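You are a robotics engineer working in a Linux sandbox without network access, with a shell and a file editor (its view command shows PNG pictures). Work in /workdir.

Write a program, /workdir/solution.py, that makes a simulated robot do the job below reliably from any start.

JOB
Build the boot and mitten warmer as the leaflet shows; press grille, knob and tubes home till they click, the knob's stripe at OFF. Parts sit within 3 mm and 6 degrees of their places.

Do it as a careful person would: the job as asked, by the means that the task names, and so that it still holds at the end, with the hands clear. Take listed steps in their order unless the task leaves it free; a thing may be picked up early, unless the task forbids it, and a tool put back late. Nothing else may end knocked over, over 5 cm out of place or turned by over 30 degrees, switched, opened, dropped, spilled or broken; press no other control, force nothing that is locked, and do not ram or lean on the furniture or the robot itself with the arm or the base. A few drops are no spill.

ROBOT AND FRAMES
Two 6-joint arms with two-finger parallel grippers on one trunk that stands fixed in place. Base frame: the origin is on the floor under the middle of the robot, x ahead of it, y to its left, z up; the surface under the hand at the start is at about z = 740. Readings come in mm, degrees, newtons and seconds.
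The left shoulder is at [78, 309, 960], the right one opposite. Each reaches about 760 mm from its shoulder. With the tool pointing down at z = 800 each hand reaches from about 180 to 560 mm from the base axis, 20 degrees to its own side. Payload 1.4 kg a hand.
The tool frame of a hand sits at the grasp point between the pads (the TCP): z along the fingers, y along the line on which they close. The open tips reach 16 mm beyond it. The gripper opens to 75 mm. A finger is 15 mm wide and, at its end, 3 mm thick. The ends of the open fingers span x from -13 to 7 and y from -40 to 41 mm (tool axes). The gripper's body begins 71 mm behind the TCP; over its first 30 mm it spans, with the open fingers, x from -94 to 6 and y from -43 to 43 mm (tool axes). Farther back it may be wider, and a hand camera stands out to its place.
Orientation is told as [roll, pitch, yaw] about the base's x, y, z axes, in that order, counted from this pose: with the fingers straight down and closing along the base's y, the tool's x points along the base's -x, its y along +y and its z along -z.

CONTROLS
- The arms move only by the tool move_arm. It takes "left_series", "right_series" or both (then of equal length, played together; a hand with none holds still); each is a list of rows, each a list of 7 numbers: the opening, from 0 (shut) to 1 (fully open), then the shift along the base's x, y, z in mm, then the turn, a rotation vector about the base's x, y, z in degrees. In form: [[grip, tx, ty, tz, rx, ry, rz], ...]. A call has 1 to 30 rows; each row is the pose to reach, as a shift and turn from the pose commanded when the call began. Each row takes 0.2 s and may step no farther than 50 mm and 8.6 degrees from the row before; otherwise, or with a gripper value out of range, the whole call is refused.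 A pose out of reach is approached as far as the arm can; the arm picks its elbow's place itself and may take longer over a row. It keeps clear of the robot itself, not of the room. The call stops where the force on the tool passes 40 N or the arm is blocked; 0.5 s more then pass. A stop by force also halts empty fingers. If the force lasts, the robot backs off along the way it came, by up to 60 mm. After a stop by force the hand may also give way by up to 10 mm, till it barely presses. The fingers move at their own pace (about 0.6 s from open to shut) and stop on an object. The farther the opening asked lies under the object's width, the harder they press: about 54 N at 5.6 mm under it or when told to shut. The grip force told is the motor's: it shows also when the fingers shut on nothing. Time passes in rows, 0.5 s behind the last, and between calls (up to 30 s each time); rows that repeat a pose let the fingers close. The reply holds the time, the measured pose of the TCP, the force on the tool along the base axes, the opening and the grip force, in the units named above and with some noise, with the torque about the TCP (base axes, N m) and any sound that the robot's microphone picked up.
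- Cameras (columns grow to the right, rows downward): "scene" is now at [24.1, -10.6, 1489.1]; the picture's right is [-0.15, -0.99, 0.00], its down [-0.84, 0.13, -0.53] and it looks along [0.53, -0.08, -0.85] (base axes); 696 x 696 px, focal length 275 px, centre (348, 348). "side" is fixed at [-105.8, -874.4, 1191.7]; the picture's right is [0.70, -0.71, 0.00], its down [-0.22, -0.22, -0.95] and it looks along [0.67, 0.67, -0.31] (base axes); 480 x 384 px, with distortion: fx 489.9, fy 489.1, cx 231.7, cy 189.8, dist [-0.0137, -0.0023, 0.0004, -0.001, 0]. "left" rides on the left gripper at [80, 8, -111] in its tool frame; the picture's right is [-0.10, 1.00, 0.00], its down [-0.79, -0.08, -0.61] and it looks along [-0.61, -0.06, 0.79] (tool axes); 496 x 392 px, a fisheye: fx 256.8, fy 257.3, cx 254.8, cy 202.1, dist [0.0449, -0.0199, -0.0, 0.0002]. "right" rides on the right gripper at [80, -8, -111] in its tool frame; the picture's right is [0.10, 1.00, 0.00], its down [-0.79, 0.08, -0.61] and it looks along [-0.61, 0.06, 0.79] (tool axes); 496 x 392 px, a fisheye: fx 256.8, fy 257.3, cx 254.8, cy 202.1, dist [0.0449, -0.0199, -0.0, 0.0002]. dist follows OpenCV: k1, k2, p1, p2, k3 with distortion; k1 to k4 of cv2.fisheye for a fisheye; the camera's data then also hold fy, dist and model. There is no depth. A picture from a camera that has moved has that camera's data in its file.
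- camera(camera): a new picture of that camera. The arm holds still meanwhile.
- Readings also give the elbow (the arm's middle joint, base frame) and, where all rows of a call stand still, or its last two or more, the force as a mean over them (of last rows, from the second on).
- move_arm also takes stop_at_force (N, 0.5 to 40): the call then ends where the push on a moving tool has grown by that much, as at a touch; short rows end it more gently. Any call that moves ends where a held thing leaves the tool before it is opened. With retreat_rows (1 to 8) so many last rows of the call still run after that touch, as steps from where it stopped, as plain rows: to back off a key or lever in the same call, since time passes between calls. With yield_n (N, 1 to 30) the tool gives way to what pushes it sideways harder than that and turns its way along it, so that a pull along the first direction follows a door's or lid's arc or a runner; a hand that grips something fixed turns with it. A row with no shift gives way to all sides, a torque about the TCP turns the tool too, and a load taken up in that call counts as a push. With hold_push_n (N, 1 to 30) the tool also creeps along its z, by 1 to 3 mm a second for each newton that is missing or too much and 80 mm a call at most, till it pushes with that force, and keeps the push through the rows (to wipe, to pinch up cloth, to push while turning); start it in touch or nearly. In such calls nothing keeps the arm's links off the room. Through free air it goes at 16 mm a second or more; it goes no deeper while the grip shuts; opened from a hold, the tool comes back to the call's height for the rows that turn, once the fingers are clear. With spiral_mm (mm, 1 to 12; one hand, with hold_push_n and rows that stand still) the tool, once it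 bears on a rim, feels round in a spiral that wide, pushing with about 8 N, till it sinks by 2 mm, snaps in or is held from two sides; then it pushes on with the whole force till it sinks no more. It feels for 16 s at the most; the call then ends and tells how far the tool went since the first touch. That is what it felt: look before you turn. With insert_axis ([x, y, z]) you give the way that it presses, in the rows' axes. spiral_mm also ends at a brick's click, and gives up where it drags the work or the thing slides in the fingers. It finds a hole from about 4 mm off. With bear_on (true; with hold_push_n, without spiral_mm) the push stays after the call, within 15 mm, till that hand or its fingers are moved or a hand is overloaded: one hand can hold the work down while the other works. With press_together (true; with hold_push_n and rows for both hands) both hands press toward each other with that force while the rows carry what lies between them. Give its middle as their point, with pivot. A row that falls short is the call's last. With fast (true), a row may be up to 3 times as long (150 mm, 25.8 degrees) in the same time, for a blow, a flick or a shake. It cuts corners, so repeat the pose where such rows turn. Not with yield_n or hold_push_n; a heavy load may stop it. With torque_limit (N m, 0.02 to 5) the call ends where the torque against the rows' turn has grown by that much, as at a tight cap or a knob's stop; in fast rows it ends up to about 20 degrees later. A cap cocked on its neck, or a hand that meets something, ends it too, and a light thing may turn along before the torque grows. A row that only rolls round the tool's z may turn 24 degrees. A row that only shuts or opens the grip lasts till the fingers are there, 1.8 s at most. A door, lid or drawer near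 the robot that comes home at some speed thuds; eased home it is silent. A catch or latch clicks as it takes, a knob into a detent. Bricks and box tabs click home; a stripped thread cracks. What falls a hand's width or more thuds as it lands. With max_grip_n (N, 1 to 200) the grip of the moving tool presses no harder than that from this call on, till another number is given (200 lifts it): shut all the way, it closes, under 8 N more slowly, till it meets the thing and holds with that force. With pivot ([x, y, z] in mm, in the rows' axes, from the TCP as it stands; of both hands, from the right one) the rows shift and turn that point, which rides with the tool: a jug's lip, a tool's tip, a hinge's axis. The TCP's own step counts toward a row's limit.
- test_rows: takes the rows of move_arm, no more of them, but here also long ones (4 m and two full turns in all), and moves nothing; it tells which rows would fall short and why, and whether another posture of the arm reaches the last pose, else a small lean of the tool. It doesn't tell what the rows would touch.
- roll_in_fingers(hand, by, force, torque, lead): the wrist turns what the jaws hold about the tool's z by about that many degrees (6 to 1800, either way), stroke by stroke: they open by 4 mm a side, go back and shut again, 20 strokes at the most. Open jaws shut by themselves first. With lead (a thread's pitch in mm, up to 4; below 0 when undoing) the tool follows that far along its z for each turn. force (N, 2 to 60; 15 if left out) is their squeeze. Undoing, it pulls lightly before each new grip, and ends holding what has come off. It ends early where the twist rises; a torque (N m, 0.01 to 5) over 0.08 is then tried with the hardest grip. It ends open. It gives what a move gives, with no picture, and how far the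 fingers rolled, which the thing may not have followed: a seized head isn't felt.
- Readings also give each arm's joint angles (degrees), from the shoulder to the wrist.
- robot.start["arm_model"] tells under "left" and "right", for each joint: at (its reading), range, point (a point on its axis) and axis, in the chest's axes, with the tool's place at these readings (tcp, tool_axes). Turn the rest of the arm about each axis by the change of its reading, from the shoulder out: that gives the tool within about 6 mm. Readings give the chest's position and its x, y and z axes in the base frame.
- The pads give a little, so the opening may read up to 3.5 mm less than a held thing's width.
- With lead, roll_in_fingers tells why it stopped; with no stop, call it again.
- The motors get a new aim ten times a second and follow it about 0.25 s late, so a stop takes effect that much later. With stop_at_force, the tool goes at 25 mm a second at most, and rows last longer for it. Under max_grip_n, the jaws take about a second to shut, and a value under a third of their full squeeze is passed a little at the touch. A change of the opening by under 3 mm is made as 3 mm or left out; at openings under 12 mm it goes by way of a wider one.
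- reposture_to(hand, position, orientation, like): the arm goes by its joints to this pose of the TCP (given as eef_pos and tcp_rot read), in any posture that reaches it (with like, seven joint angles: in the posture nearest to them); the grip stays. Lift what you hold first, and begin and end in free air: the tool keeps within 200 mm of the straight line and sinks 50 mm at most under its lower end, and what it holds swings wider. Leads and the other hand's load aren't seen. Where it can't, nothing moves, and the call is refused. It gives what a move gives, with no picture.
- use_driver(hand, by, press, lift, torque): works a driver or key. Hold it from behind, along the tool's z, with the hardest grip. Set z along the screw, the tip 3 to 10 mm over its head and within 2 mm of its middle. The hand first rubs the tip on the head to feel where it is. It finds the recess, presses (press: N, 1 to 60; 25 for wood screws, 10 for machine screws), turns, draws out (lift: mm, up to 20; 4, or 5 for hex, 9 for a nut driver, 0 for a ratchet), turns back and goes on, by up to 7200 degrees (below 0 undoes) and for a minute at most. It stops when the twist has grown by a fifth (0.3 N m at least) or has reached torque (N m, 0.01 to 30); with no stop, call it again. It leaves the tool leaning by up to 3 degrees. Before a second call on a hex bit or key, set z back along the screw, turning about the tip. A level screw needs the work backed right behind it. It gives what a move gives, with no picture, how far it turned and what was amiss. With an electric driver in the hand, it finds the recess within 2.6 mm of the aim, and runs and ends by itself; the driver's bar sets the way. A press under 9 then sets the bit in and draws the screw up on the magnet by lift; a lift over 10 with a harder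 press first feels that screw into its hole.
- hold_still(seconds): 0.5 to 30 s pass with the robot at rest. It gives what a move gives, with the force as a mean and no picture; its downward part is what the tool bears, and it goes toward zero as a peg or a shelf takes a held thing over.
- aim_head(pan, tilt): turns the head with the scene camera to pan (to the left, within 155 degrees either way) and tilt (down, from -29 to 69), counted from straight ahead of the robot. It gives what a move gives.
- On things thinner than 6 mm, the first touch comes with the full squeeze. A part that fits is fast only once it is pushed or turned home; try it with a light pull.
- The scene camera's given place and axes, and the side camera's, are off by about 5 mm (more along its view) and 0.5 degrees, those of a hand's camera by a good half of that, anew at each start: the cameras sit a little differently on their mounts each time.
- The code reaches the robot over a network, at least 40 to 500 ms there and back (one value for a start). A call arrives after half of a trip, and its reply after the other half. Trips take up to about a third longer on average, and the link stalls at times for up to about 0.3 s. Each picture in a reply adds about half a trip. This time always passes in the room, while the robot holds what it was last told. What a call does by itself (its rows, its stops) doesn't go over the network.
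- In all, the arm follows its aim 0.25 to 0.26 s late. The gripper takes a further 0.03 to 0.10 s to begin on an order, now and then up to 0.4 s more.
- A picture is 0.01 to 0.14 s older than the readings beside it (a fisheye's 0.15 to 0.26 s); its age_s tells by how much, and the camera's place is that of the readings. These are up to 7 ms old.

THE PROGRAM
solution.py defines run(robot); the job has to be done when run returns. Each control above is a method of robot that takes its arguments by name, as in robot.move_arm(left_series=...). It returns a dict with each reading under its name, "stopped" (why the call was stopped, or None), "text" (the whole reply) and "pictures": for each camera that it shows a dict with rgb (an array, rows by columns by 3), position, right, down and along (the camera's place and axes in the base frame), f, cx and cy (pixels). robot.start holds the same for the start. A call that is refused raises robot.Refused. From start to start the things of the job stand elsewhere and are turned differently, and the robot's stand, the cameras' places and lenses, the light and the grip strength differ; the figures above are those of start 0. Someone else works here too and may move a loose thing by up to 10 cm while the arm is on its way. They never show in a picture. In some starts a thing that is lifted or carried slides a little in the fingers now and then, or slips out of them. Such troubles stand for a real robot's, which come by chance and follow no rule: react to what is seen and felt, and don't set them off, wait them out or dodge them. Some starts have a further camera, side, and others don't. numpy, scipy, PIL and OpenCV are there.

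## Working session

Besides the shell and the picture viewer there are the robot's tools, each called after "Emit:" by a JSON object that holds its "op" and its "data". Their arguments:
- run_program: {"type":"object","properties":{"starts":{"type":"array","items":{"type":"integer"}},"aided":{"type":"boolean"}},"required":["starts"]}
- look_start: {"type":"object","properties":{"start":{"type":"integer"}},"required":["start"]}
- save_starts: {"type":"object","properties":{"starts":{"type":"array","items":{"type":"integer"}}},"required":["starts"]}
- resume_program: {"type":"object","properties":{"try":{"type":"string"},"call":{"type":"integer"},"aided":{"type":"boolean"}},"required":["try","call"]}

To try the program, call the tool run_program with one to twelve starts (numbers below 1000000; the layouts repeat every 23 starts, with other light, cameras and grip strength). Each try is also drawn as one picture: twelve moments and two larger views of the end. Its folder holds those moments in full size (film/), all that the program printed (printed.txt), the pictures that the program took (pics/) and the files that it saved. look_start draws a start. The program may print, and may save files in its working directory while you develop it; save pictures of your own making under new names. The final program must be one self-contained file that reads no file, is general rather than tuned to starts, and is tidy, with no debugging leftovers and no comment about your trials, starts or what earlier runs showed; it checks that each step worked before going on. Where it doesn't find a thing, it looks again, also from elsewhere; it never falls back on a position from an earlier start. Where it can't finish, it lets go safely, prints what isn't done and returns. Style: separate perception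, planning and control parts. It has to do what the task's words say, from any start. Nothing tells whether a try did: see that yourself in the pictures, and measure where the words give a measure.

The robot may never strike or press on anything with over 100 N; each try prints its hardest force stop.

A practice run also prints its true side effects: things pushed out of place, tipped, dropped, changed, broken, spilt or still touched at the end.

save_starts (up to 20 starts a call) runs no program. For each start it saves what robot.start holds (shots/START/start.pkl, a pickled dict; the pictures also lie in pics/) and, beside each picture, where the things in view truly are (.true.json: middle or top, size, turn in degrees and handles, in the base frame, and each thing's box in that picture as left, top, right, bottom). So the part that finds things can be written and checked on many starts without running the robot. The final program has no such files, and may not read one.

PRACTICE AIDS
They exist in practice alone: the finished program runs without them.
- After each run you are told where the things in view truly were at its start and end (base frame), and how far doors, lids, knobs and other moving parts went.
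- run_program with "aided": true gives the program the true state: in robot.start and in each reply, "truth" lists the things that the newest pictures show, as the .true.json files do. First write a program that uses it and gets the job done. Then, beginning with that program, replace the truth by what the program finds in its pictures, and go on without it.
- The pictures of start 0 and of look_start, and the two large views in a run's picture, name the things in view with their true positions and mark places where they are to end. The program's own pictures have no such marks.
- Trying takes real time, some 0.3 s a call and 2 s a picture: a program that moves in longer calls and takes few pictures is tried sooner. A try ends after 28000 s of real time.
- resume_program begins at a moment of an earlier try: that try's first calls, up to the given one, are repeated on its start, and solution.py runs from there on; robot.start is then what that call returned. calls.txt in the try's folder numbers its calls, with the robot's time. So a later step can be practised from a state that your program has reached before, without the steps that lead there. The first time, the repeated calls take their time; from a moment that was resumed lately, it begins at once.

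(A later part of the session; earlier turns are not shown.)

Emit:
{"op": "run_program", "data": {"starts": [606,607,609,610,611,612,613,615,616,617,618,619], "aided": true}}

```text
start 606: the program ran to its end; ended at 947 s after 488 calls; force stops 0; side effects: none; picture: runs/048_start606/film.png
truly, at the start (base frame, mm): blower base middle [452.0, 88.0, 773.0], turned -90.0 degrees; fan impeller middle [608.0, 94.0, 753.0], turned -100.0 degrees; charcoal cartridge middle [432.0, -323.0, 760.0], turned 108.0 degrees; charcoal cartridge middle [422.0, -239.0, 760.0], turned 42.0 degrees; boot nozzle middle [313.0, -284.0, 774.0], turned 102.0 degrees; mitten nozzle middle [596.0, 21.0, 779.0], turned 140.0 degrees; mitten nozzle middle [308.0, -62.0, 779.0], turned -169.0 degrees; boot nozzle middle [378.0, -105.0, 774.0], turned 102.0 degrees; long air tube middle [591.0, 527.0, 768.0], turned 99.0 degrees; short air tube middle [387.0, 408.0, 756.0], turned -54.0 degrees; short air tube middle [429.0, 347.0, 756.0], turned -21.0 degrees; long air tube middle [615.0, 470.0, 764.0], turned 102.0 degrees; fan grille middle [303.0, 410.0, 750.0], turned -157.0 degrees; timer knob middle [334.0, 8.0, 749.0], turned -79.0 degrees; nozzle rack middle [500.0, -220.0, 749.0], turned -90.0 degrees; tube board middle [544.0, 455.0, 753.0], turned -102.0 degrees
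truly, at the end (base frame, mm): blower base middle [496.0, 75.0, 773.0], turned -88.0 degrees; fan impeller middle [460.0, 169.0, 788.0], turned -69.0 degrees; charcoal cartridge middle [461.0, 94.0, 795.0], turned 116.0 degrees; charcoal cartridge middle [463.0, 38.0, 795.0], turned 59.0 degrees; boot nozzle middle [537.0, -35.0, 927.0], turned 27.0 degrees; mitten nozzle middle [536.0, 39.0, 886.0], turned -172.0 degrees; mitten nozzle middle [533.0, 113.0, 886.0], turned -174.0 degrees; boot nozzle middle [531.0, 187.0, 927.0], turned 67.0 degrees; long air tube middle [537.0, -35.0, 843.0], turned -153.0 degrees; short air tube middle [535.0, 39.0, 820.0], turned 2.0 degrees; short air tube middle [533.0, 113.0, 820.0], turned 8.0 degrees; long air tube middle [531.0, 187.0, 843.0], turned -7.0 degrees; fan grille middle [460.0, 169.0, 799.0], turned -27.0 degrees; timer knob middle [465.0, -31.0, 805.0], turned -89.0 degrees; tube board middle [544.0, 455.0, 753.0], turned -102.0 degrees
[488 947s] UNDONE [] real 1125s cpu 69s pics 114

start 607: the program ran to its end; ended at 998 s after 488 calls; force stops 0; side effects: none; picture: runs/048_start607/film.png
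truly, at the start (base frame, mm): blower base middle [547.0, -76.0, 773.0], turned -93.0 degrees; fan impeller middle [408.0, -107.0, 753.0], turned -18.0 degrees; charcoal cartridge middle [722.0, -227.0, 760.0], turned -108.0 degrees; charcoal cartridge middle [450.0, -487.0, 760.0], turned -6.0 degrees; boot nozzle middle [474.0, -382.0, 774.0], turned -150.0 degrees; mitten nozzle middle [453.0, -292.0, 779.0], turned 48.0 degrees; mitten nozzle middle [386.0, -396.0, 779.0], turned -75.0 degrees; boot nozzle middle [794.0, -370.0, 774.0], turned 26.0 degrees; long air tube middle [495.0, 311.0, 756.0], turned 23.0 degrees; short air tube middle [538.0, 194.0, 763.0], turned -74.0 degrees; short air tube middle [513.0, 132.0, 756.0], turned 54.0 degrees; long air tube middle [617.0, 302.0, 768.0], turned 63.0 degrees; fan grille middle [411.0, 195.0, 750.0], turned -44.0 degrees; timer knob middle [460.0, -540.0, 749.0], turned 45.0 degrees; nozzle rack middle [600.0, -370.0, 749.0], turned -90.0 degrees; tube board middle [600.0, 245.0, 753.0], turned -94.0 degrees
truly, at the end (base frame, mm): blower base middle [547.0, -76.0, 773.0], turned -93.0 degrees; fan impeller middle [518.0, 21.0, 788.0], turned -44.0 degrees; charcoal cartridge middle [514.0, -54.0, 795.0], turned -149.0 degrees; charcoal cartridge middle [511.0, -110.0, 795.0], turned 36.0 degrees; boot nozzle middle [580.0, -189.0, 927.0], turned -159.0 degrees; mitten nozzle middle [587.0, -41.0, 886.0], turned 37.0 degrees; mitten nozzle middle [583.0, -115.0, 886.0], turned 5.0 degrees; boot nozzle middle [590.0, 33.0, 927.0], turned 24.0 degrees; long air tube middle [591.0, 33.0, 843.0], turned -133.0 degrees; short air tube middle [587.0, -41.0, 820.0], turned 92.0 degrees; short air tube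 middle [583.0, -115.0, 820.0], turned -180.0 degrees; long air tube middle [579.0, -189.0, 843.0], turned -172.0 degrees; fan grille middle [518.0, 21.0, 799.0], turned 88.0 degrees; timer knob middle [508.0, -179.0, 805.0], turned -94.0 degrees
[488 998s] UNDONE [] real 1157s cpu 62s pics 120

start 609: the program ran to its end; ended at 952 s after 523 calls; force stops 0; side effects: none; picture: runs/048_start609/film.png
truly, at the start (base frame, mm): blower base middle [664.0, -9.0, 773.0], turned 107.0 degrees; fan impeller middle [426.0, 179.0, 753.0], turned 25.0 degrees; charcoal cartridge middle [384.0, 83.0, 760.0], turned 28.0 degrees; charcoal cartridge middle [476.0, -115.0, 760.0], turned -79.0 degrees; boot nozzle middle [462.0, -262.0, 774.0], turned -73.0 degrees; mitten nozzle middle [409.0, -325.0, 779.0], turned 85.0 degrees; mitten nozzle middle [436.0, -408.0, 779.0], turned -37.0 degrees; boot nozzle middle [707.0, -360.0, 774.0], turned -130.0 degrees; long air tube middle [654.0, 551.0, 756.0], turned -45.0 degrees; short air tube middle [549.0, 324.0, 756.0], turned 24.0 degrees; short air tube middle [509.0, 198.0, 756.0], turned 7.0 degrees; long air tube middle [571.0, 421.0, 756.0], turned -158.0 degrees; fan grille middle [449.0, 315.0, 750.0], turned 71.0 degrees; timer knob middle [526.0, -401.0, 749.0], turned 161.0 degrees; nozzle rack middle [600.0, -320.0, 749.0], turned -90.0 degrees
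truly, at the end (base frame, mm): blower base middle [664.0, -9.0, 773.0], turned 107.0 degrees; fan impeller middle [725.0, -89.0, 788.0], turned -10.0 degrees; charcoal cartridge middle [686.0, 36.0, 795.0], turned -22.0 degrees; charcoal cartridge middle [702.0, -18.0, 795.0], turned -166.0 degrees; boot nozzle middle [661.0, -126.0, 927.0], turned -108.0 degrees; mitten nozzle middle [616.0, 15.0, 886.0], turned 47.0 degrees; mitten nozzle middle [638.0, -56.0, 886.0], turned -56.0 degrees; boot nozzle middle [594.0, 85.0, 927.0], turned -75.0 degrees; long air tube middle [661.0, -126.0, 843.0], turned -165.0 degrees; short air tube middle [639.0, -56.0, 820.0], turned 125.0 degrees; short air tube middle [617.0, 15.0, 820.0], turned 100.0 degrees; long air tube middle [595.0, 86.0, 843.0], turned 2.0 degrees; fan grille middle [725.0, -90.0, 799.0], turned -116.0 degrees; timer knob middle [665.0, 101.0, 805.0], turned 107.0 degrees
[523 952s] UNDONE [] real 1157s cpu 64s pics 129

start 610: the program ran to its end; ended at 1011 s after 548 calls; force stops 0; side effects: none; picture: runs/048_start610/film.png
truly, at the start (base frame, mm): blower base middle [574.0, -66.0, 773.0], turned -47.0 degrees; fan impeller middle [453.0, 174.0, 753.0], turned -171.0 degrees; charcoal cartridge middle [365.0, 35.0, 760.0], turned -74.0 degrees; charcoal cartridge middle [353.0, -459.0, 760.0], turned -45.0 degrees; boot nozzle middle [357.0, -347.0, 774.0], turned 122.0 degrees; mitten nozzle middle [596.0, -570.0, 779.0], turned 8.0 degrees; mitten nozzle middle [430.0, -309.0, 779.0], turned -44.0 degrees; boot nozzle middle [437.0, -398.0, 774.0], turned 63.0 degrees; long air tube middle [658.0, 535.0, 756.0], turned 66.0 degrees; short air tube middle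 [693.0, 219.0, 756.0], turned 157.0 degrees; short air tube middle [520.0, 218.0, 756.0], turned 2.0 degrees; long air tube middle [685.0, 306.0, 762.0], turned -111.0 degrees; fan grille middle [426.0, 262.0, 750.0], turned 108.0 degrees; timer knob middle [361.0, -554.0, 749.0], turned -68.0 degrees; nozzle rack middle [550.0, -370.0, 749.0], turned -90.0 degrees; tube board middle [592.0, 270.0, 753.0], turned -101.0 degrees
truly, at the end (base frame, mm): blower base middle [574.0, -66.0, 773.0], turned -47.0 degrees; fan impeller middle [484.0, -19.0, 788.0], turned 21.0 degrees; charcoal cartridge middle [573.0, -116.0, 795.0], turned -68.0 degrees; charcoal cartridge middle [535.0, -75.0, 795.0], turned -139.0 degrees; boot nozzle middle [527.0, 41.0, 927.0], turned -99.0 degrees; mitten nozzle middle [627.0, -68.0, 886.0], turned 90.0 degrees; mitten nozzle middle [576.0, -13.0, 886.0], turned 72.0 degrees; boot nozzle middle [349.0, -394.0, 763.0], turned 87.0 degrees; long air tube middle [677.0, -122.0, 843.0], turned -115.0 degrees; short air tube middle [627.0, -68.0, 820.0], turned -159.0 degrees; short air tube middle [577.0, -13.0, 820.0], turned 5.0 degrees; long air tube middle [527.0, 41.0, 843.0], turned 1.0 degrees; fan grille middle [485.0, -19.0, 799.0], turned -75.0 degrees; timer knob middle [620.0, -167.0, 805.0], turned -48.0 degrees
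[452 891s] Setback: the boot nozzle cannot be reached.
[457 898s] Setback: the boot nozzle cannot be reached.
[462 904s] Setback: the boot nozzle cannot be reached.
[467 910s] Setback: the boot nozzle cannot be reached.
[472 916s] Setback: the boot nozzle cannot be reached.
[477 922s] Setback: the boot nozzle cannot be reached.
[482 928s] Setback: the boot nozzle cannot be reached.
[487 934s] Setback: the boot nozzle cannot be reached.
[492 940s] Setback: the boot nozzle cannot be reached.
[497 946s] Setback: the boot nozzle cannot be reached.
[502 953s] Setback: the boot nozzle cannot be reached.
[507 959s] Setback: the boot nozzle cannot be reached.
[512 965s] Setback: the boot nozzle cannot be reached.
[517 972s] Setback: the boot nozzle cannot be reached.
[522 978s] Setback: the boot nozzle cannot be reached.
[527 984s] Setback: the boot nozzle cannot be reached.
[532 990s] Setback: the boot nozzle cannot be reached.
[537 996s] Setback: the boot nozzle cannot be reached.
[542 1002s] Setback: the boot nozzle cannot be reached.
[547 1008s] Setback: the boot nozzle cannot be reached.
[548 1010s] UNDONE ['boot nozzle'] real 1230s cpu 78s pics 146

start 611: the program ran to its end; ended at 1043 s after 529 calls; force stops 0; side effects: none; picture: runs/048_start611/film.png
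truly, at the start (base frame, mm): blower base middle [460.0, -50.0, 773.0], turned -90.0 degrees; fan impeller middle [397.0, 420.0, 753.0], turned 11.0 degrees; charcoal cartridge middle [347.0, -238.0, 760.0], turned 119.0 degrees; charcoal cartridge middle [321.0, -72.0, 760.0], turned 156.0 degrees; boot nozzle middle [580.0, -406.0, 774.0], turned 174.0 degrees; mitten nozzle middle [563.0, -482.0, 779.0], turned 136.0 degrees; mitten nozzle middle [357.0, -303.0, 779.0], turned 105.0 degrees; boot nozzle middle [520.0, -295.0, 774.0], turned 33.0 degrees; long air tube middle [582.0, 364.0, 756.0], turned -159.0 degrees; short air tube middle [592.0, 238.0, 756.0], turned 126.0 degrees; short air tube middle [576.0, 105.0, 756.0], turned -22.0 degrees; long air tube middle [512.0, 275.0, 768.0], turned 84.0 degrees; fan grille middle [411.0, 289.0, 750.0], turned 27.0 degrees; timer knob middle [336.0, -403.0, 749.0], turned -166.0 degrees; tube board middle [500.0, 270.0, 753.0], turned -90.0 degrees; nozzle rack middle [472.0, -409.0, 749.0], turned -88.0 degrees
truly, at the end (base frame, mm): blower base middle [460.0, -50.0, 773.0], turned -90.0 degrees; fan impeller middle [426.0, 45.0, 788.0], turned -50.0 degrees; charcoal cartridge middle [426.0, -86.0, 795.0], turned 0.0 degrees; charcoal cartridge middle [425.0, -30.0, 795.0], turned -46.0 degrees; boot nozzle middle [659.0, -436.0, 763.0], turned -111.0 degrees; mitten nozzle middle [498.0, -13.0, 886.0], turned -172.0 degrees; mitten nozzle middle [498.0, -87.0, 886.0], turned -173.0 degrees; boot nozzle middle [498.0, -161.0, 927.0], turned 85.0 degrees; long air tube middle [498.0, -161.0, 843.0], turned 67.0 degrees; short air tube middle [498.0, -87.0, 820.0], turned 109.0 degrees; short air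 tube middle [498.0, -13.0, 820.0], turned -54.0 degrees; long air tube middle [498.0, 61.0, 843.0], turned 0.0 degrees; fan grille middle [426.0, 45.0, 799.0], turned -108.0 degrees; timer knob middle [426.0, -155.0, 805.0], turned -89.0 degrees; nozzle rack middle [472.0, -409.0, 749.0], turned -88.0 degrees
[433 880s] Setback: the boot nozzle cannot be reached.
[438 889s] Setback: the boot nozzle cannot be reached.
[443 898s] Setback: the boot nozzle cannot be reached.
[448 906s] Setback: the boot nozzle cannot be reached.
[453 914s] Setback: the boot nozzle cannot be reached.
[458 922s] Setback: the boot nozzle cannot be reached.
[463 931s] Setback: the boot nozzle cannot be reached.
[468 939s] Setback: the boot nozzle cannot be reached.
[473 948s] Setback: the boot nozzle cannot be reached.
[478 956s] Setback: the boot nozzle cannot be reached.
[483 964s] Setback: the boot nozzle cannot be reached.
[488 973s] Setback: the boot nozzle cannot be reached.
[493 982s] Setback: the boot nozzle cannot be reached.
[498 990s] Setback: the boot nozzle cannot be reached.
[503 998s] Setback: the boot nozzle cannot be reached.
[508 1006s] Setback: the boot nozzle cannot be reached.
[513 1014s] Setback: the boot nozzle cannot be reached.
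[518 1023s] Setback: the boot nozzle cannot be reached.
[523 1031s] Setback: the boot nozzle cannot be reached.
[528 1040s] Setback: the boot nozzle cannot be reached.
[529 1043s] UNDONE ['boot nozzle'] real 1185s cpu 67s pics 144

start 612: the program ran to its end; ended at 1075 s after 504 calls; force stops 0; side effects: none; picture: runs/048_start612/film.png
truly, at the start (base frame, mm): blower base middle [571.0, 48.0, 773.0], turned -90.0 degrees; fan impeller middle [438.0, 192.0, 753.0], turned -47.0 degrees; charcoal cartridge middle [411.0, -88.0, 760.0], turned 42.0 degrees; charcoal cartridge middle [502.0, -209.0, 760.0], turned 144.0 degrees; boot nozzle middle [630.0, -445.0, 774.0], turned 133.0 degrees; mitten nozzle middle [502.0, -412.0, 779.0], turned 150.0 degrees; mitten nozzle middle [704.0, -67.0, 779.0], turned -90.0 degrees; boot nozzle middle [470.0, -273.0, 774.0], turned -96.0 degrees; long air tube middle [691.0, 482.0, 765.0], turned -38.0 degrees; short air tube middle [473.0, 403.0, 756.0], turned -169.0 degrees; short air tube middle [503.0, 347.0, 756.0], turned 126.0 degrees; long air tube middle [496.0, 471.0, 756.0], turned 16.0 degrees; fan grille middle [393.0, 461.0, 750.0], turned 14.0 degrees; timer knob middle [676.0, -149.0, 749.0], turned -50.0 degrees; nozzle rack middle [600.0, -270.0, 749.0], turned -90.0 degrees; tube board middle [661.0, 343.0, 753.0], turned -108.0 degrees
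truly, at the end (base frame, mm): blower base middle [571.0, 48.0, 773.0], turned -90.0 degrees; fan impeller middle [537.0, 143.0, 788.0], turned 171.0 degrees; charcoal cartridge middle [537.0, 68.0, 795.0], turned 17.0 degrees; charcoal cartridge middle [537.0, 12.0, 795.0], turned -66.0 degrees; boot nozzle middle [609.0, 159.0, 927.0], turned -69.0 degrees; mitten nozzle middle [609.0, 85.0, 886.0], turned 169.0 degrees; mitten nozzle middle [608.0, 11.0, 886.0], turned -124.0 degrees; boot nozzle middle [608.0, -63.0, 927.0], turned -66.0 degrees; long air tube middle [609.0, -63.0, 843.0], turned 155.0 degrees; short air tube middle [609.0, 11.0, 820.0], turned 113.0 degrees; short air tube middle [609.0, 85.0, 820.0], turned 61.0 degrees; long air tube middle [609.0, 159.0, 843.0], turned 14.0 degrees; fan grille middle [537.0, 143.0, 799.0], turned -16.0 degrees; timer knob middle [537.0, -57.0, 805.0], turned -90.0 degrees
[28 60s] Setback: the impeller is not as expected.
[504 1075s] UNDONE [] real 1244s cpu 71s pics 123

start 613: the program ran to its end; ended at 926 s after 487 calls; force stops 0; side effects: none; picture: runs/048_start613/film.png
truly, at the start (base frame, mm): blower base middle [486.0, 43.0, 773.0], turned 89.0 degrees; fan impeller middle [337.0, 252.0, 753.0], turned -7.0 degrees; charcoal cartridge middle [408.0, -442.0, 760.0], turned -139.0 degrees; charcoal cartridge middle [621.0, -144.0, 760.0], turned 8.0 degrees; boot nozzle middle [536.0, -454.0, 774.0], turned 37.0 degrees; mitten nozzle middle [355.0, 127.0, 779.0], turned 141.0 degrees; mitten nozzle middle [425.0, -169.0, 779.0], turned 37.0 degrees; boot nozzle middle [443.0, -271.0, 774.0], turned -134.0 degrees; long air tube middle [583.0, 518.0, 756.0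], turned 58.0 degrees; short air tube middle [639.0, 303.0, 756.0], turned 167.0 degrees; short air tube middle [576.0, 252.0, 768.0], turned 156.0 degrees; long air tube middle [617.0, 426.0, 762.0], turned -147.0 degrees; fan grille middle [441.0, 470.0, 750.0], turned -150.0 degrees; timer knob middle [445.0, -369.0, 749.0], turned 36.0 degrees; nozzle rack middle [550.0, -270.0, 749.0], turned -90.0 degrees; tube board middle [550.0, 370.0, 753.0], turned -90.0 degrees
truly, at the end (base frame, mm): blower base middle [486.0, 43.0, 773.0], turned 89.0 degrees; fan impeller middle [519.0, -52.0, 788.0], turned 67.0 degrees; charcoal cartridge middle [519.0, 23.0, 795.0], turned -118.0 degrees; charcoal cartridge middle [520.0, 79.0, 795.0], turned 59.0 degrees; boot nozzle middle [449.0, 155.0, 927.0], turned 71.0 degrees; mitten nozzle middle [448.0, 81.0, 886.0], turned -167.0 degrees; mitten nozzle middle [447.0, 7.0, 886.0], turned 20.0 degrees; boot nozzle middle [446.0, -67.0, 927.0], turned -59.0 degrees; long air tube middle [446.0, -67.0, 843.0], turned 71.0 degrees; short air tube middle [448.0, 81.0, 820.0], turned 71.0 degrees; short air tube middle [447.0, 7.0, 820.0], turned 98.0 degrees; long air tube middle [449.0, 155.0, 843.0], turned -5.0 degrees; fan grille middle [519.0, -52.0, 799.0], turned -173.0 degrees; timer knob middle [521.0, 148.0, 805.0], turned 89.0 degrees
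[487 926s] UNDONE [] real 1116s cpu 72s pics 115

start 615: the program ran to its end; ended at 1127 s after 608 calls; force stops 0; side effects: none; picture: runs/048_start615/film.png
truly, at the start (base frame, mm): blower base middle [557.0, 111.0, 773.0], turned -101.0 degrees; fan impeller middle [394.0, 283.0, 753.0], turned -105.0 degrees; charcoal cartridge middle [382.0, 70.0, 760.0], turned -137.0 degrees; charcoal cartridge middle [415.0, 187.0, 760.0], turned 165.0 degrees; boot nozzle middle [417.0, -262.0, 774.0], turned -165.0 degrees; mitten nozzle middle [369.0, -28.0, 779.0], turned -158.0 degrees; mitten nozzle middle [393.0, -187.0, 779.0], turned -98.0 degrees; boot nozzle middle [627.0, -255.0, 774.0], turned -27.0 degrees; long air tube middle [656.0, 506.0, 756.0], turned -51.0 degrees; short air tube middle [490.0, 393.0, 763.0], turned -116.0 degrees; short air tube middle [639.0, 336.0, 756.0], turned 69.0 degrees; long air tube middle [416.0, 429.0, 756.0], turned 110.0 degrees; fan grille middle [379.0, 492.0, 750.0], turned 127.0 degrees; timer knob middle [471.0, -352.0, 749.0], turned -69.0 degrees; tube board middle [550.0, 420.0, 753.0], turned -90.0 degrees; nozzle rack middle [550.0, -220.0, 749.0], turned -90.0 degrees
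truly, at the end (base frame, mm): blower base middle [557.0, 111.0, 773.0], turned -101.0 degrees; fan impeller middle [541.0, 211.0, 788.0], turned 86.0 degrees; charcoal cartridge middle [517.0, 82.0, 795.0], turned -116.0 degrees; charcoal cartridge middle [527.0, 137.0, 795.0], turned 11.0 degrees; boot nozzle middle [574.0, -5.0, 927.0], turned -153.0 degrees; mitten nozzle middle [601.0, 140.0, 886.0], turned -87.0 degrees; mitten nozzle middle [588.0, 67.0, 886.0], turned -26.0 degrees; boot nozzle middle [615.0, 213.0, 927.0], turned -54.0 degrees; long air tube middle [574.0, -5.0, 843.0], turned 66.0 degrees; short air tube middle [588.0, 68.0, 820.0], turned -176.0 degrees; short air tube middle [601.0, 140.0, 820.0], turned 117.0 degrees; long air tube middle [615.0, 213.0, 843.0], turned -111.0 degrees; fan grille middle [541.0, 211.0, 799.0], turned -72.0 degrees; timer knob middle [504.0, 14.0, 805.0], turned -102.0 degrees; tube board middle [550.0, 420.0, 753.0], turned -90.0 degrees
[608 1126s] UNDONE [] real 1350s cpu 109s pics 148

start 616: the program ran to its end; ended at 861 s after 436 calls; force stops 0; side effects: none; picture: runs/048_start616/film.png
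truly, at the start (base frame, mm): blower base middle [486.0, 93.0, 773.0], turned 179.0 degrees; fan impeller middle [365.0, 224.0, 753.0], turned 74.0 degrees; charcoal cartridge middle [614.0, -51.0, 760.0], turned 95.0 degrees; charcoal cartridge middle [380.0, -150.0, 760.0], turned -108.0 degrees; boot nozzle middle [443.0, -244.0, 774.0], turned 133.0 degrees; mitten nozzle middle [590.0, -431.0, 779.0], turned 84.0 degrees; mitten nozzle middle [450.0, -383.0, 779.0], turned -165.0 degrees; boot nozzle middle [490.0, -91.0, 774.0], turned -29.0 degrees; long air tube middle [412.0, 521.0, 756.0], turned 84.0 degrees; short air tube middle [496.0, 307.0, 756.0], turned 175.0 degrees; short air tube middle [510.0, 223.0, 756.0], turned -126.0 degrees; long air tube middle [468.0, 449.0, 763.0], turned -79.0 degrees; fan grille middle [331.0, 450.0, 750.0], turned -62.0 degrees; timer knob middle [396.0, -345.0, 749.0], turned 179.0 degrees; tube board middle [550.0, 370.0, 753.0], turned -90.0 degrees; nozzle rack middle [550.0, -270.0, 749.0], turned -90.0 degrees
truly, at the end (base frame, mm): blower base middle [486.0, 93.0, 773.0], turned 179.0 degrees; fan impeller middle [582.0, 125.0, 788.0], turned 27.0 degrees; charcoal cartridge middle [507.0, 126.0, 795.0], turned 125.0 degrees; charcoal cartridge middle [450.0, 128.0, 795.0], turned -132.0 degrees; boot nozzle middle [374.0, 57.0, 927.0], turned 131.0 degrees; mitten nozzle middle [523.0, 54.0, 886.0], turned 121.0 degrees; mitten nozzle middle [448.0, 56.0, 886.0], turned -143.0 degrees; boot nozzle middle [597.0, 53.0, 927.0], turned -70.0 degrees; long air tube middle [374.0, 57.0, 843.0], turned -8.0 degrees; short air tube middle [522.0, 54.0, 820.0], turned 2.0 degrees; short air tube middle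 [448.0, 56.0, 820.0], turned -11.0 degrees; long air tube middle [596.0, 53.0, 843.0], turned 7.0 degrees; fan grille middle [582.0, 125.0, 799.0], turned -161.0 degrees; timer knob middle [382.0, 129.0, 805.0], turned -179.0 degrees
[436 861s] UNDONE [] real 1050s cpu 52s pics 102

start 617: the program ran to its end; ended at 904 s after 438 calls; force stops 0; side effects: none; picture: runs/048_start617/film.png
truly, at the start (base frame, mm): blower base middle [456.0, -41.0, 773.0], turned -89.0 degrees; fan impeller middle [471.0, 180.0, 753.0], turned -6.0 degrees; charcoal cartridge middle [327.0, -325.0, 760.0], turned -111.0 degrees; charcoal cartridge middle [346.0, -212.0, 760.0], turned -110.0 degrees; boot nozzle middle [392.0, -296.0, 774.0], turned -91.0 degrees; mitten nozzle middle [294.0, -46.0, 779.0], turned -115.0 degrees; mitten nozzle middle [574.0, -182.0, 779.0], turned 71.0 degrees; boot nozzle middle [336.0, -577.0, 774.0], turned -171.0 degrees; long air tube middle [680.0, 497.0, 756.0], turned 52.0 degrees; short air tube middle [393.0, 246.0, 756.0], turned 152.0 degrees; short air tube middle [641.0, 217.0, 762.0], turned -105.0 degrees; long air tube middle [654.0, 284.0, 763.0], turned -81.0 degrees; fan grille middle [417.0, 390.0, 750.0], turned -87.0 degrees; timer knob middle [412.0, -361.0, 749.0], turned 106.0 degrees; nozzle rack middle [500.0, -370.0, 749.0], turned -90.0 degrees; tube board middle [579.0, 290.0, 753.0], turned -97.0 degrees
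truly, at the end (base frame, mm): blower base middle [456.0, -41.0, 773.0], turned -89.0 degrees; fan impeller middle [420.0, 54.0, 788.0], turned -20.0 degrees; charcoal cartridge middle [422.0, -77.0, 795.0], turned -87.0 degrees; charcoal cartridge middle [421.0, -21.0, 795.0], turned 146.0 degrees; boot nozzle middle [496.0, -151.0, 927.0], turned -22.0 degrees; mitten nozzle middle [494.0, -77.0, 886.0], turned 164.0 degrees; mitten nozzle middle [493.0, -3.0, 886.0], turned 78.0 degrees; boot nozzle middle [492.0, 70.0, 927.0], turned -58.0 degrees; long air tube middle [492.0, 70.0, 843.0], turned 27.0 degrees; short air tube middle [494.0, -77.0, 820.0], turned 106.0 degrees; short air tube middle [493.0, -4.0, 820.0], turned -4.0 degrees; long air tube middle [495.0, -151.0, 843.0], turned -173.0 degrees; fan grille middle [420.0, 54.0, 799.0], turned 64.0 degrees; timer knob middle [423.0, -146.0, 805.0], turned -90.0 degrees; nozzle rack middle [500.0, -370.0, 749.0], turned -90.0 degrees
[438 904s] UNDONE [] real 1085s cpu 64s pics 105

start 618: the program ran to its end; ended at 1008 s after 468 calls; force stops 0; side effects: none; picture: runs/048_start618/film.png
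truly, at the start (base frame, mm): blower base middle [510.0, 100.0, 773.0], turned -90.0 degrees; fan impeller middle [638.0, 264.0, 753.0], turned -79.0 degrees; charcoal cartridge middle [362.0, 144.0, 760.0], turned -23.0 degrees; charcoal cartridge middle [631.0, 20.0, 760.0], turned -127.0 degrees; boot nozzle middle [736.0, -209.0, 774.0], turned -6.0 degrees; mitten nozzle middle [386.0, -355.0, 779.0], turned 118.0 degrees; mitten nozzle middle [418.0, -103.0, 779.0], turned 168.0 degrees; boot nozzle middle [675.0, -277.0, 774.0], turned 175.0 degrees; long air tube middle [445.0, 497.0, 763.0], turned -80.0 degrees; short air tube middle [491.0, 413.0, 763.0], turned -77.0 degrees; short air tube middle [680.0, 384.0, 756.0], turned 141.0 degrees; long air tube middle [629.0, 465.0, 756.0], turned -13.0 degrees; fan grille middle [384.0, 372.0, 750.0], turned 103.0 degrees; timer knob middle [396.0, -276.0, 749.0], turned 8.0 degrees; nozzle rack middle [550.0, -220.0, 749.0], turned -90.0 degrees; tube board middle [541.0, 465.0, 753.0], turned -74.0 degrees
truly, at the end (base frame, mm): blower base middle [528.0, 165.0, 773.0], turned -89.0 degrees; fan impeller middle [492.0, 259.0, 788.0], turned -33.0 degrees; charcoal cartridge middle [493.0, 184.0, 795.0], turned -23.0 degrees; charcoal cartridge middle [494.0, 128.0, 795.0], turned -66.0 degrees; boot nozzle middle [564.0, 276.0, 927.0], turned 75.0 degrees; mitten nozzle middle [566.0, 128.0, 886.0], turned 135.0 degrees; mitten nozzle middle [565.0, 202.0, 886.0], turned -115.0 degrees; boot nozzle middle [567.0, 54.0, 927.0], turned -176.0 degrees; long air tube middle [564.0, 276.0, 843.0], turned 17.0 degrees; short air tube middle [566.0, 128.0, 820.0], turned 134.0 degrees; short air tube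 middle [565.0, 202.0, 820.0], turned -125.0 degrees; long air tube middle [567.0, 54.0, 843.0], turned -136.0 degrees; fan grille middle [492.0, 259.0, 799.0], turned 82.0 degrees; timer knob middle [495.0, 59.0, 805.0], turned -88.0 degrees; tube board middle [541.0, 465.0, 753.0], turned -74.0 degrees
[468 1008s] UNDONE [] real 1149s cpu 89s pics 111

start 619: the program ran to its end; ended at 969 s after 445 calls; force stops 0; side effects: none; picture: runs/048_start619/film.png
truly, at the start (base frame, mm): blower base middle [468.0, 27.0, 773.0], turned -89.0 degrees; fan impeller middle [366.0, 244.0, 753.0], turned 126.0 degrees; charcoal cartridge middle [408.0, -286.0, 760.0], turned 120.0 degrees; charcoal cartridge middle [368.0, -209.0, 760.0], turned 153.0 degrees; boot nozzle middle [510.0, -431.0, 774.0], turned 22.0 degrees; mitten nozzle middle [458.0, -214.0, 779.0], turned 103.0 degrees; mitten nozzle middle [632.0, -355.0, 779.0], turned 157.0 degrees; boot nozzle middle [411.0, -456.0, 774.0], turned -68.0 degrees; long air tube middle [386.0, 456.0, 756.0], turned -180.0 degrees; short air tube middle [498.0, 267.0, 762.0], turned 48.0 degrees; short air tube middle [627.0, 210.0, 762.0], turned -132.0 degrees; long air tube middle [709.0, 362.0, 756.0], turned -17.0 degrees; fan grille middle [366.0, 358.0, 750.0], turned 93.0 degrees; timer knob middle [578.0, -476.0, 749.0], turned 158.0 degrees; nozzle rack middle [550.0, -270.0, 749.0], turned -90.0 degrees; tube board middle [569.0, 341.0, 753.0], turned -93.0 degrees
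truly, at the end (base frame, mm): blower base middle [468.0, 27.0, 773.0], turned -89.0 degrees; fan impeller middle [433.0, 122.0, 788.0], turned -54.0 degrees; charcoal cartridge middle [433.0, 47.0, 795.0], turned 144.0 degrees; charcoal cartridge middle [434.0, -10.0, 795.0], turned -177.0 degrees; boot nozzle middle [504.0, 138.0, 927.0], turned 83.0 degrees; mitten nozzle middle [506.0, -10.0, 886.0], turned 171.0 degrees; mitten nozzle middle [505.0, 65.0, 886.0], turned -112.0 degrees; boot nozzle middle [507.0, -84.0, 927.0], turned 23.0 degrees; long air tube middle [504.0, 139.0, 843.0], turned 9.0 degrees; short air tube middle [506.0, -9.0, 820.0], turned 88.0 degrees; short air tube middle [505.0, 65.0, 820.0], turned 2.0 degrees; long air tube middle [507.0, -83.0, 843.0], turned -162.0 degrees; fan grille middle [432.0, 122.0, 799.0], turned -110.0 degrees; timer knob middle [435.0, -78.0, 805.0], turned -89.0 degrees
[445 969s] UNDONE [] real 1133s cpu 62s pics 107
```

```bash
cd /workdir; echo 610; awk -v a=415 -v b=457 '{n=substr($0,2,4)+0; if(n>=a&&n<=b)print}' runs/048_start610/log.txt | cut -c1-170; echo 611;  awk -v a=398 -v b=438 '{n=substr($0,2,4)+0; if(n>=a&&n<=b)print}' runs/048_start611/log.txt | cut -c1-170
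```

```text
610
[415   818]   steer: aim [0. 0.] F 3.0 h -1.0 circ 1.1 -> [-0.6 -0.8 -0.6] w 30.8 
[416   822]   steer: aim [0. 0.] F 3.0 h -1.0 circ 1.6 -> [ 1.7  0.9 -5.6] w 30.8 
[417   825]   steer: aim [1.7 0.9] F 3.9 h -20.0 circ 0 -> [  1.9   0.8 -19.2] w 30.8 
[417   825]   seek: True 
[418   829]   TEXT move_arm None snap
[418   829]   steer: aim [1.9 0.8] F 21.0 h -19.2 circ 0 -> [  1.7  -0.6 -19.7] w 30.8 
[418   829]   press_home: press: True 
[420   832]   let_go:  
[422   833]   look: right base True sup 0.91 vis 0.21 moved 0.5mm 0.1d surprise 0.7 
[422   833]   measure_seated: long tube True sup 0.99 vis 0.72 moved 0.4mm 0.1d lean 0.1 ERR [ 0.7  1.  -0.7] tilt est 0 true 0 
[422   833] supply ======== boot nozzle (real 1026s, 100 pics)
[422   833]  survey 
[422   833]   route: right 112 min gap 5 
[424   838]   look: scene base True sup 0.99 vis 0.63 moved 1.2mm 0.2d surprise 0.7 
[424   838]  survey: lost: [] 
[424   838]  next_move: boot nozzle right cost 2.9 sure True from [ 359. -343.  774.] lean 40 roll 1 to (-111.0, 38.0) lean 40 hold -0 open 57 
[427   844]  look: right base False  
[427   844]  measure: boot nozzle True sup 0.89 vis 1.00 moved 4.4mm 1.1d [ 358.7 -341.6  778.2] lean 1 ERR [ 1.3 -0.7  4.2] tilt est 1 true 0 
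[427   844]  measure: boot nozzle True sup 0.96 vis 1.00 moved 3.5mm 0.5d [ 439.2 -393.4  777.2] lean 1 ERR [ 2.3 -0.7  3.2] tilt est 1 true 0 
[427   844]  next_move: boot nozzle right cost 2.9 sure True from [ 359. -342.  778.] lean 39 roll -0 to (-111.0, 38.0) lean 40 hold -0 open 57 
[431   854]  look: right base False  
[431   854]  measure: boot nozzle True sup 0.74 vis 1.00 moved 3.6mm 2.9d [ 360.2 -342.6  775.1] lean 2 ERR [ 2.8 -1.8  1.1] tilt est 2 true 0 
[433   859]  grip: width 43.3 at [ 0.5 -0.   7.3] ax -40.0 -0.0 
[436   862]  look: right base False  
[436   862]  measure_held: sup 0.88 vis 0.57 moved 1.0mm 0.8d at [0.2 0.1 6.3] ax -39.3 -0.2 ERR [ 3.4 -1.8  1. ] tilt est 3 true 1 
[436   862]  fit 
[436   862]   route: right 102 min gap 15 
[440   870]   look: right base False  
[440   870]   measure_held: sup 0.90 vis 0.57 moved 1.4mm 0.1d at [0.5 0.  5.9] ax -40.1 -0.1 ERR [-0.8 -1.7 -0. ] tilt est 1 true 3 
[440   870]   measure_seated: long tube True sup 0.87 vis 0.58 moved 0.8mm 0.6d lean 0.6 ERR [-1.1 -0.6 -0.6] tilt est 1 true 0 
[442   876]   steer: aim [0. 0.] F 0.0 h -4.5 circ 0 -> [ 0.2  0.1 -2.7] w 43.3 
[443   878]   steer: aim [0.2 0.1] F 0.0 h -12.5 circ 0 -> [ 0.6  0.8 -9.9] w 43.3 
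[443   878]   mount: seek: True 
[445   881]   let_go:  
[447   882]   look: right base False  
[447   882]   measure_seated: boot nozzle True sup 0.58 vis 0.79 moved 0.4mm 0.2d lean 0.6 ERR [-1.2 -1.5  0.2] tilt est 1 true 0 
[447   882] supply ======== boot nozzle (real 1080s, 106 pics)
[447   882]  survey 
[447   882]   route: right 121 min gap 7 
[449   887]   look: scene base True sup 1.00 vis 0.62 moved 1.3mm 0.2d surprise 0.6 
[449   887]  survey: lost: [] 
[449   887]  next_move: boot nozzle right cost 3.5 sure True from [ 439. -393.  777.] lean 53 roll -1 to (111.0, 38.0) lean 52 hold -0 open 57 
[452   891]  look: right base False  
[452   891]  is_there: boot nozzle False [ 439.2 -393.4  777.2] lean 1 ERR [90.5 -4.6 14.2] tilt est 1 true 90 
[452   891]  find: boot nozzle [ 351.7 -388.4  762.9] lean 90 ERR [ 3.  -0.6 -0.1] tilt est 90 true 90 
[452   891]  measure: boot nozzle True sup 0.60 vis 1.00 moved 4.9mm 2.2d [ 351.8 -389.5  763.8] lean 89 ERR [ 3.1 -1.7  0.8] tilt est 89 true 90 
[452   891]  next_move: None 
[452   891]  drawing_stroke: None 
[452   891] Setback: the boot nozzle cannot be reached.
[452   891] clear_hands 
[452   891] supply ======== boot nozzle (real 1090s, 108 pics)
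[452   891]  survey 
[454   894]   look: scene base True sup 1.00 vis 0.63 moved 0.9mm 0.2d surprise 0.4 
[454   894]  survey: lost: [] 
[454   894]  next_move: None 
[457   898]  look: right base False  
[457   898]  measure: boot nozzle True sup 0.68 vis 1.00 moved 4.6mm 3.9d [ 350.9 -388.9  764.2] lean 88 ERR [ 2.3 -1.   1.2] tilt est 88 true 90 
[457   898]  next_move: None 
[457   898]  drawing_stroke: None 
[457   898] Setback: the boot nozzle cannot be reached.
[457   898] clear_hands 
[457   898] supply ======== boot nozzle (real 1097s, 110 pics)
[457   898]  survey 
611
[398   810]   steer: aim [-0.8 -1.9] F 3.9 h -20.0 circ 0 -> [  1.4  -1.9 -17.9] w 30.9 
[398   810]   seek: True 
[399   815]   TEXT move_arm None snap
[399   815]   steer: aim [ 1.4 -1.9] F 21.0 h -17.9 circ 0 -> [  0.9  -0.3 -19.5] w 30.9 
[399   815]   press_home: press: True 
[401   817]   let_go:  
[403   819]   look: left base False  
[403   819]   measure_seated: long tube True sup 0.97 vis 0.78 moved 0.6mm 0.0d lean 0.0 ERR [ 0.4  0.4 -0.6] tilt est 0 true 0 
[403   819] supply ======== boot nozzle (real 952s, 98 pics)
[403   819]  survey 
[403   819]   route: left 169 min gap 4 
[405   826]   look: scene base True sup 1.00 vis 0.65 moved 0.8mm 0.1d surprise 0.4 
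[405   826]  survey: lost: [] 
[405   826]  next_move: boot nozzle right cost 2.3 sure True from [ 517. -298.  774.] lean 25 roll 0 to (111.0, 38.0) lean 25 hold -0 open 57 
[408   831]  look: right base False  
[408   831]  measure: boot nozzle True sup 0.84 vis 0.90 moved 2.5mm 0.1d [ 515.8 -296.1  775.3] lean 0 ERR [-1.  -0.   1.3] tilt est 0 true 0 
[408   831]  measure: boot nozzle True sup 0.81 vis 0.93 moved 0.8mm 0.8d [ 576.2 -407.3  774.5] lean 1 ERR [-0.9 -0.4  0.5] tilt est 1 true 0 
[408   831]  measure: rack True sup 0.76 vis 0.60 moved 1.5mm 0.6d [ 469.  -409.5  758. ] lean 0  
[408   831]  next_move: boot nozzle right cost 2.4 sure True from [ 516. -296.  775.] lean 25 roll -0 to (111.0, 38.0) lean 25 hold -0 open 57 
[412   840]  look: right base False  
[412   840]  measure: boot nozzle True sup 0.61 vis 0.83 moved 2.4mm 0.2d [ 515.6 -297.2  773.2] lean 0 ERR [-1.2 -1.1 -0.8] tilt est 0 true 0 
[414   846]  grip: width 43.6 at [-1.  -0.   7.6] ax -24.8 -0.0 
[417   849]  look: right base False  
[417   849]  measure_held: sup 0.84 vis 0.54 moved 1.7mm 1.7d at [-2.5 -0.2  6.9] ax -23.2 -0.1 ERR [-0.5 -1.4 -0.2] tilt est 1 true 1 
[417   849]  fit 
[421   856]   look: right base True sup 0.90 vis 0.45 moved 0.8mm 0.1d surprise 0.6 
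[421   856]   measure_held: sup 0.84 vis 0.52 moved 1.1mm 0.6d at [-2.1  0.1  7.4] ax -24.5 -0.5 ERR [ 0.1 -0.1 -1.5] tilt est 2 true 2 
[421   856]   measure_seated: long tube True sup 0.79 vis 0.45 moved 0.3mm 0.3d lean 0.3 ERR [-0.1 -0.3 -0.6] tilt est 0 true 0 
[423   861]   steer: aim [0. 0.] F 0.0 h -4.5 circ 0 -> [-0.2  0.  -5.2] w 43.6 
[424   864]   steer: aim [-0.2  0. ] F 0.0 h -12.5 circ 0 -> [ -0.9   0.  -15.7] w 43.6 
[424   864]   mount: seek: True 
[426   867]   let_go:  
[428   868]   look: right base True sup 0.91 vis 0.43 moved 0.2mm 0.2d surprise 0.5 
[428   868]   measure_seated: boot nozzle True sup 0.72 vis 0.73 moved 1.0mm 0.2d lean 0.3 ERR [-0.1 -0.7  0.2] tilt est 0 true 0 
[428   868] supply ======== boot nozzle (real 1011s, 104 pics)
[428   868]  survey 
[430   873]   look: scene base True sup 1.00 vis 0.65 moved 0.7mm 0.1d surprise 0.3 
[430   873]  survey: lost: [] 
[430   873]  next_move: boot nozzle right cost 2.9 sure True from [ 576. -407.  775.] lean 41 roll 0 to (-111.0, 38.0) lean 40 hold -0 open 57 
[433   880]  look: right base False  
[433   880]  is_there: boot nozzle False [ 576.2 -407.3  774.5] lean 1 ERR [-79.6  30.1  11.5] tilt est 1 true 90 
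[433   880]  find: boot nozzle [ 653.7 -437.3  762.9] lean 90 ERR [-2.2 -0.  -0.1] tilt est 90 true 90 
[433   880]  measure: boot nozzle True sup 0.68 vis 1.00 moved 8.1mm 13.0d [ 654.1 -438.1  764.4] lean 94 ERR [-1.7 -0.8  1.4] tilt est 86 true 90 
[433   880]  next_move: None 
[433   880]  drawing_stroke: None 
[433   880] Setback: the boot nozzle cannot be reached.
[433   880] clear_hands 
[433   880] supply ======== boot nozzle (real 1023s, 106 pics)
[433   880]  survey 
[435   885]   look: scene base True sup 1.00 vis 0.65 moved 0.7mm 0.1d surprise 0.4 
[435   885]  survey: lost: [] 
[435   885]  next_move: None 
[438   889]  look: right base False  
[438   889]  measure: boot nozzle True sup 0.62 vis 1.00 moved 5.4mm 1.4d [ 655.9 -436.9  762.1] lean 93 ERR [ 0.1  0.3 -0.9] tilt est 87 true 90 
[438   889]  next_move: None 
[438   889]  drawing_stroke: None 
[438   889] Setback: the boot nozzle cannot be reached.
[438   889] clear_hands 
[438   889] supply ======== boot nozzle (real 1031s, 108 pics)
[438   889]  survey 
```

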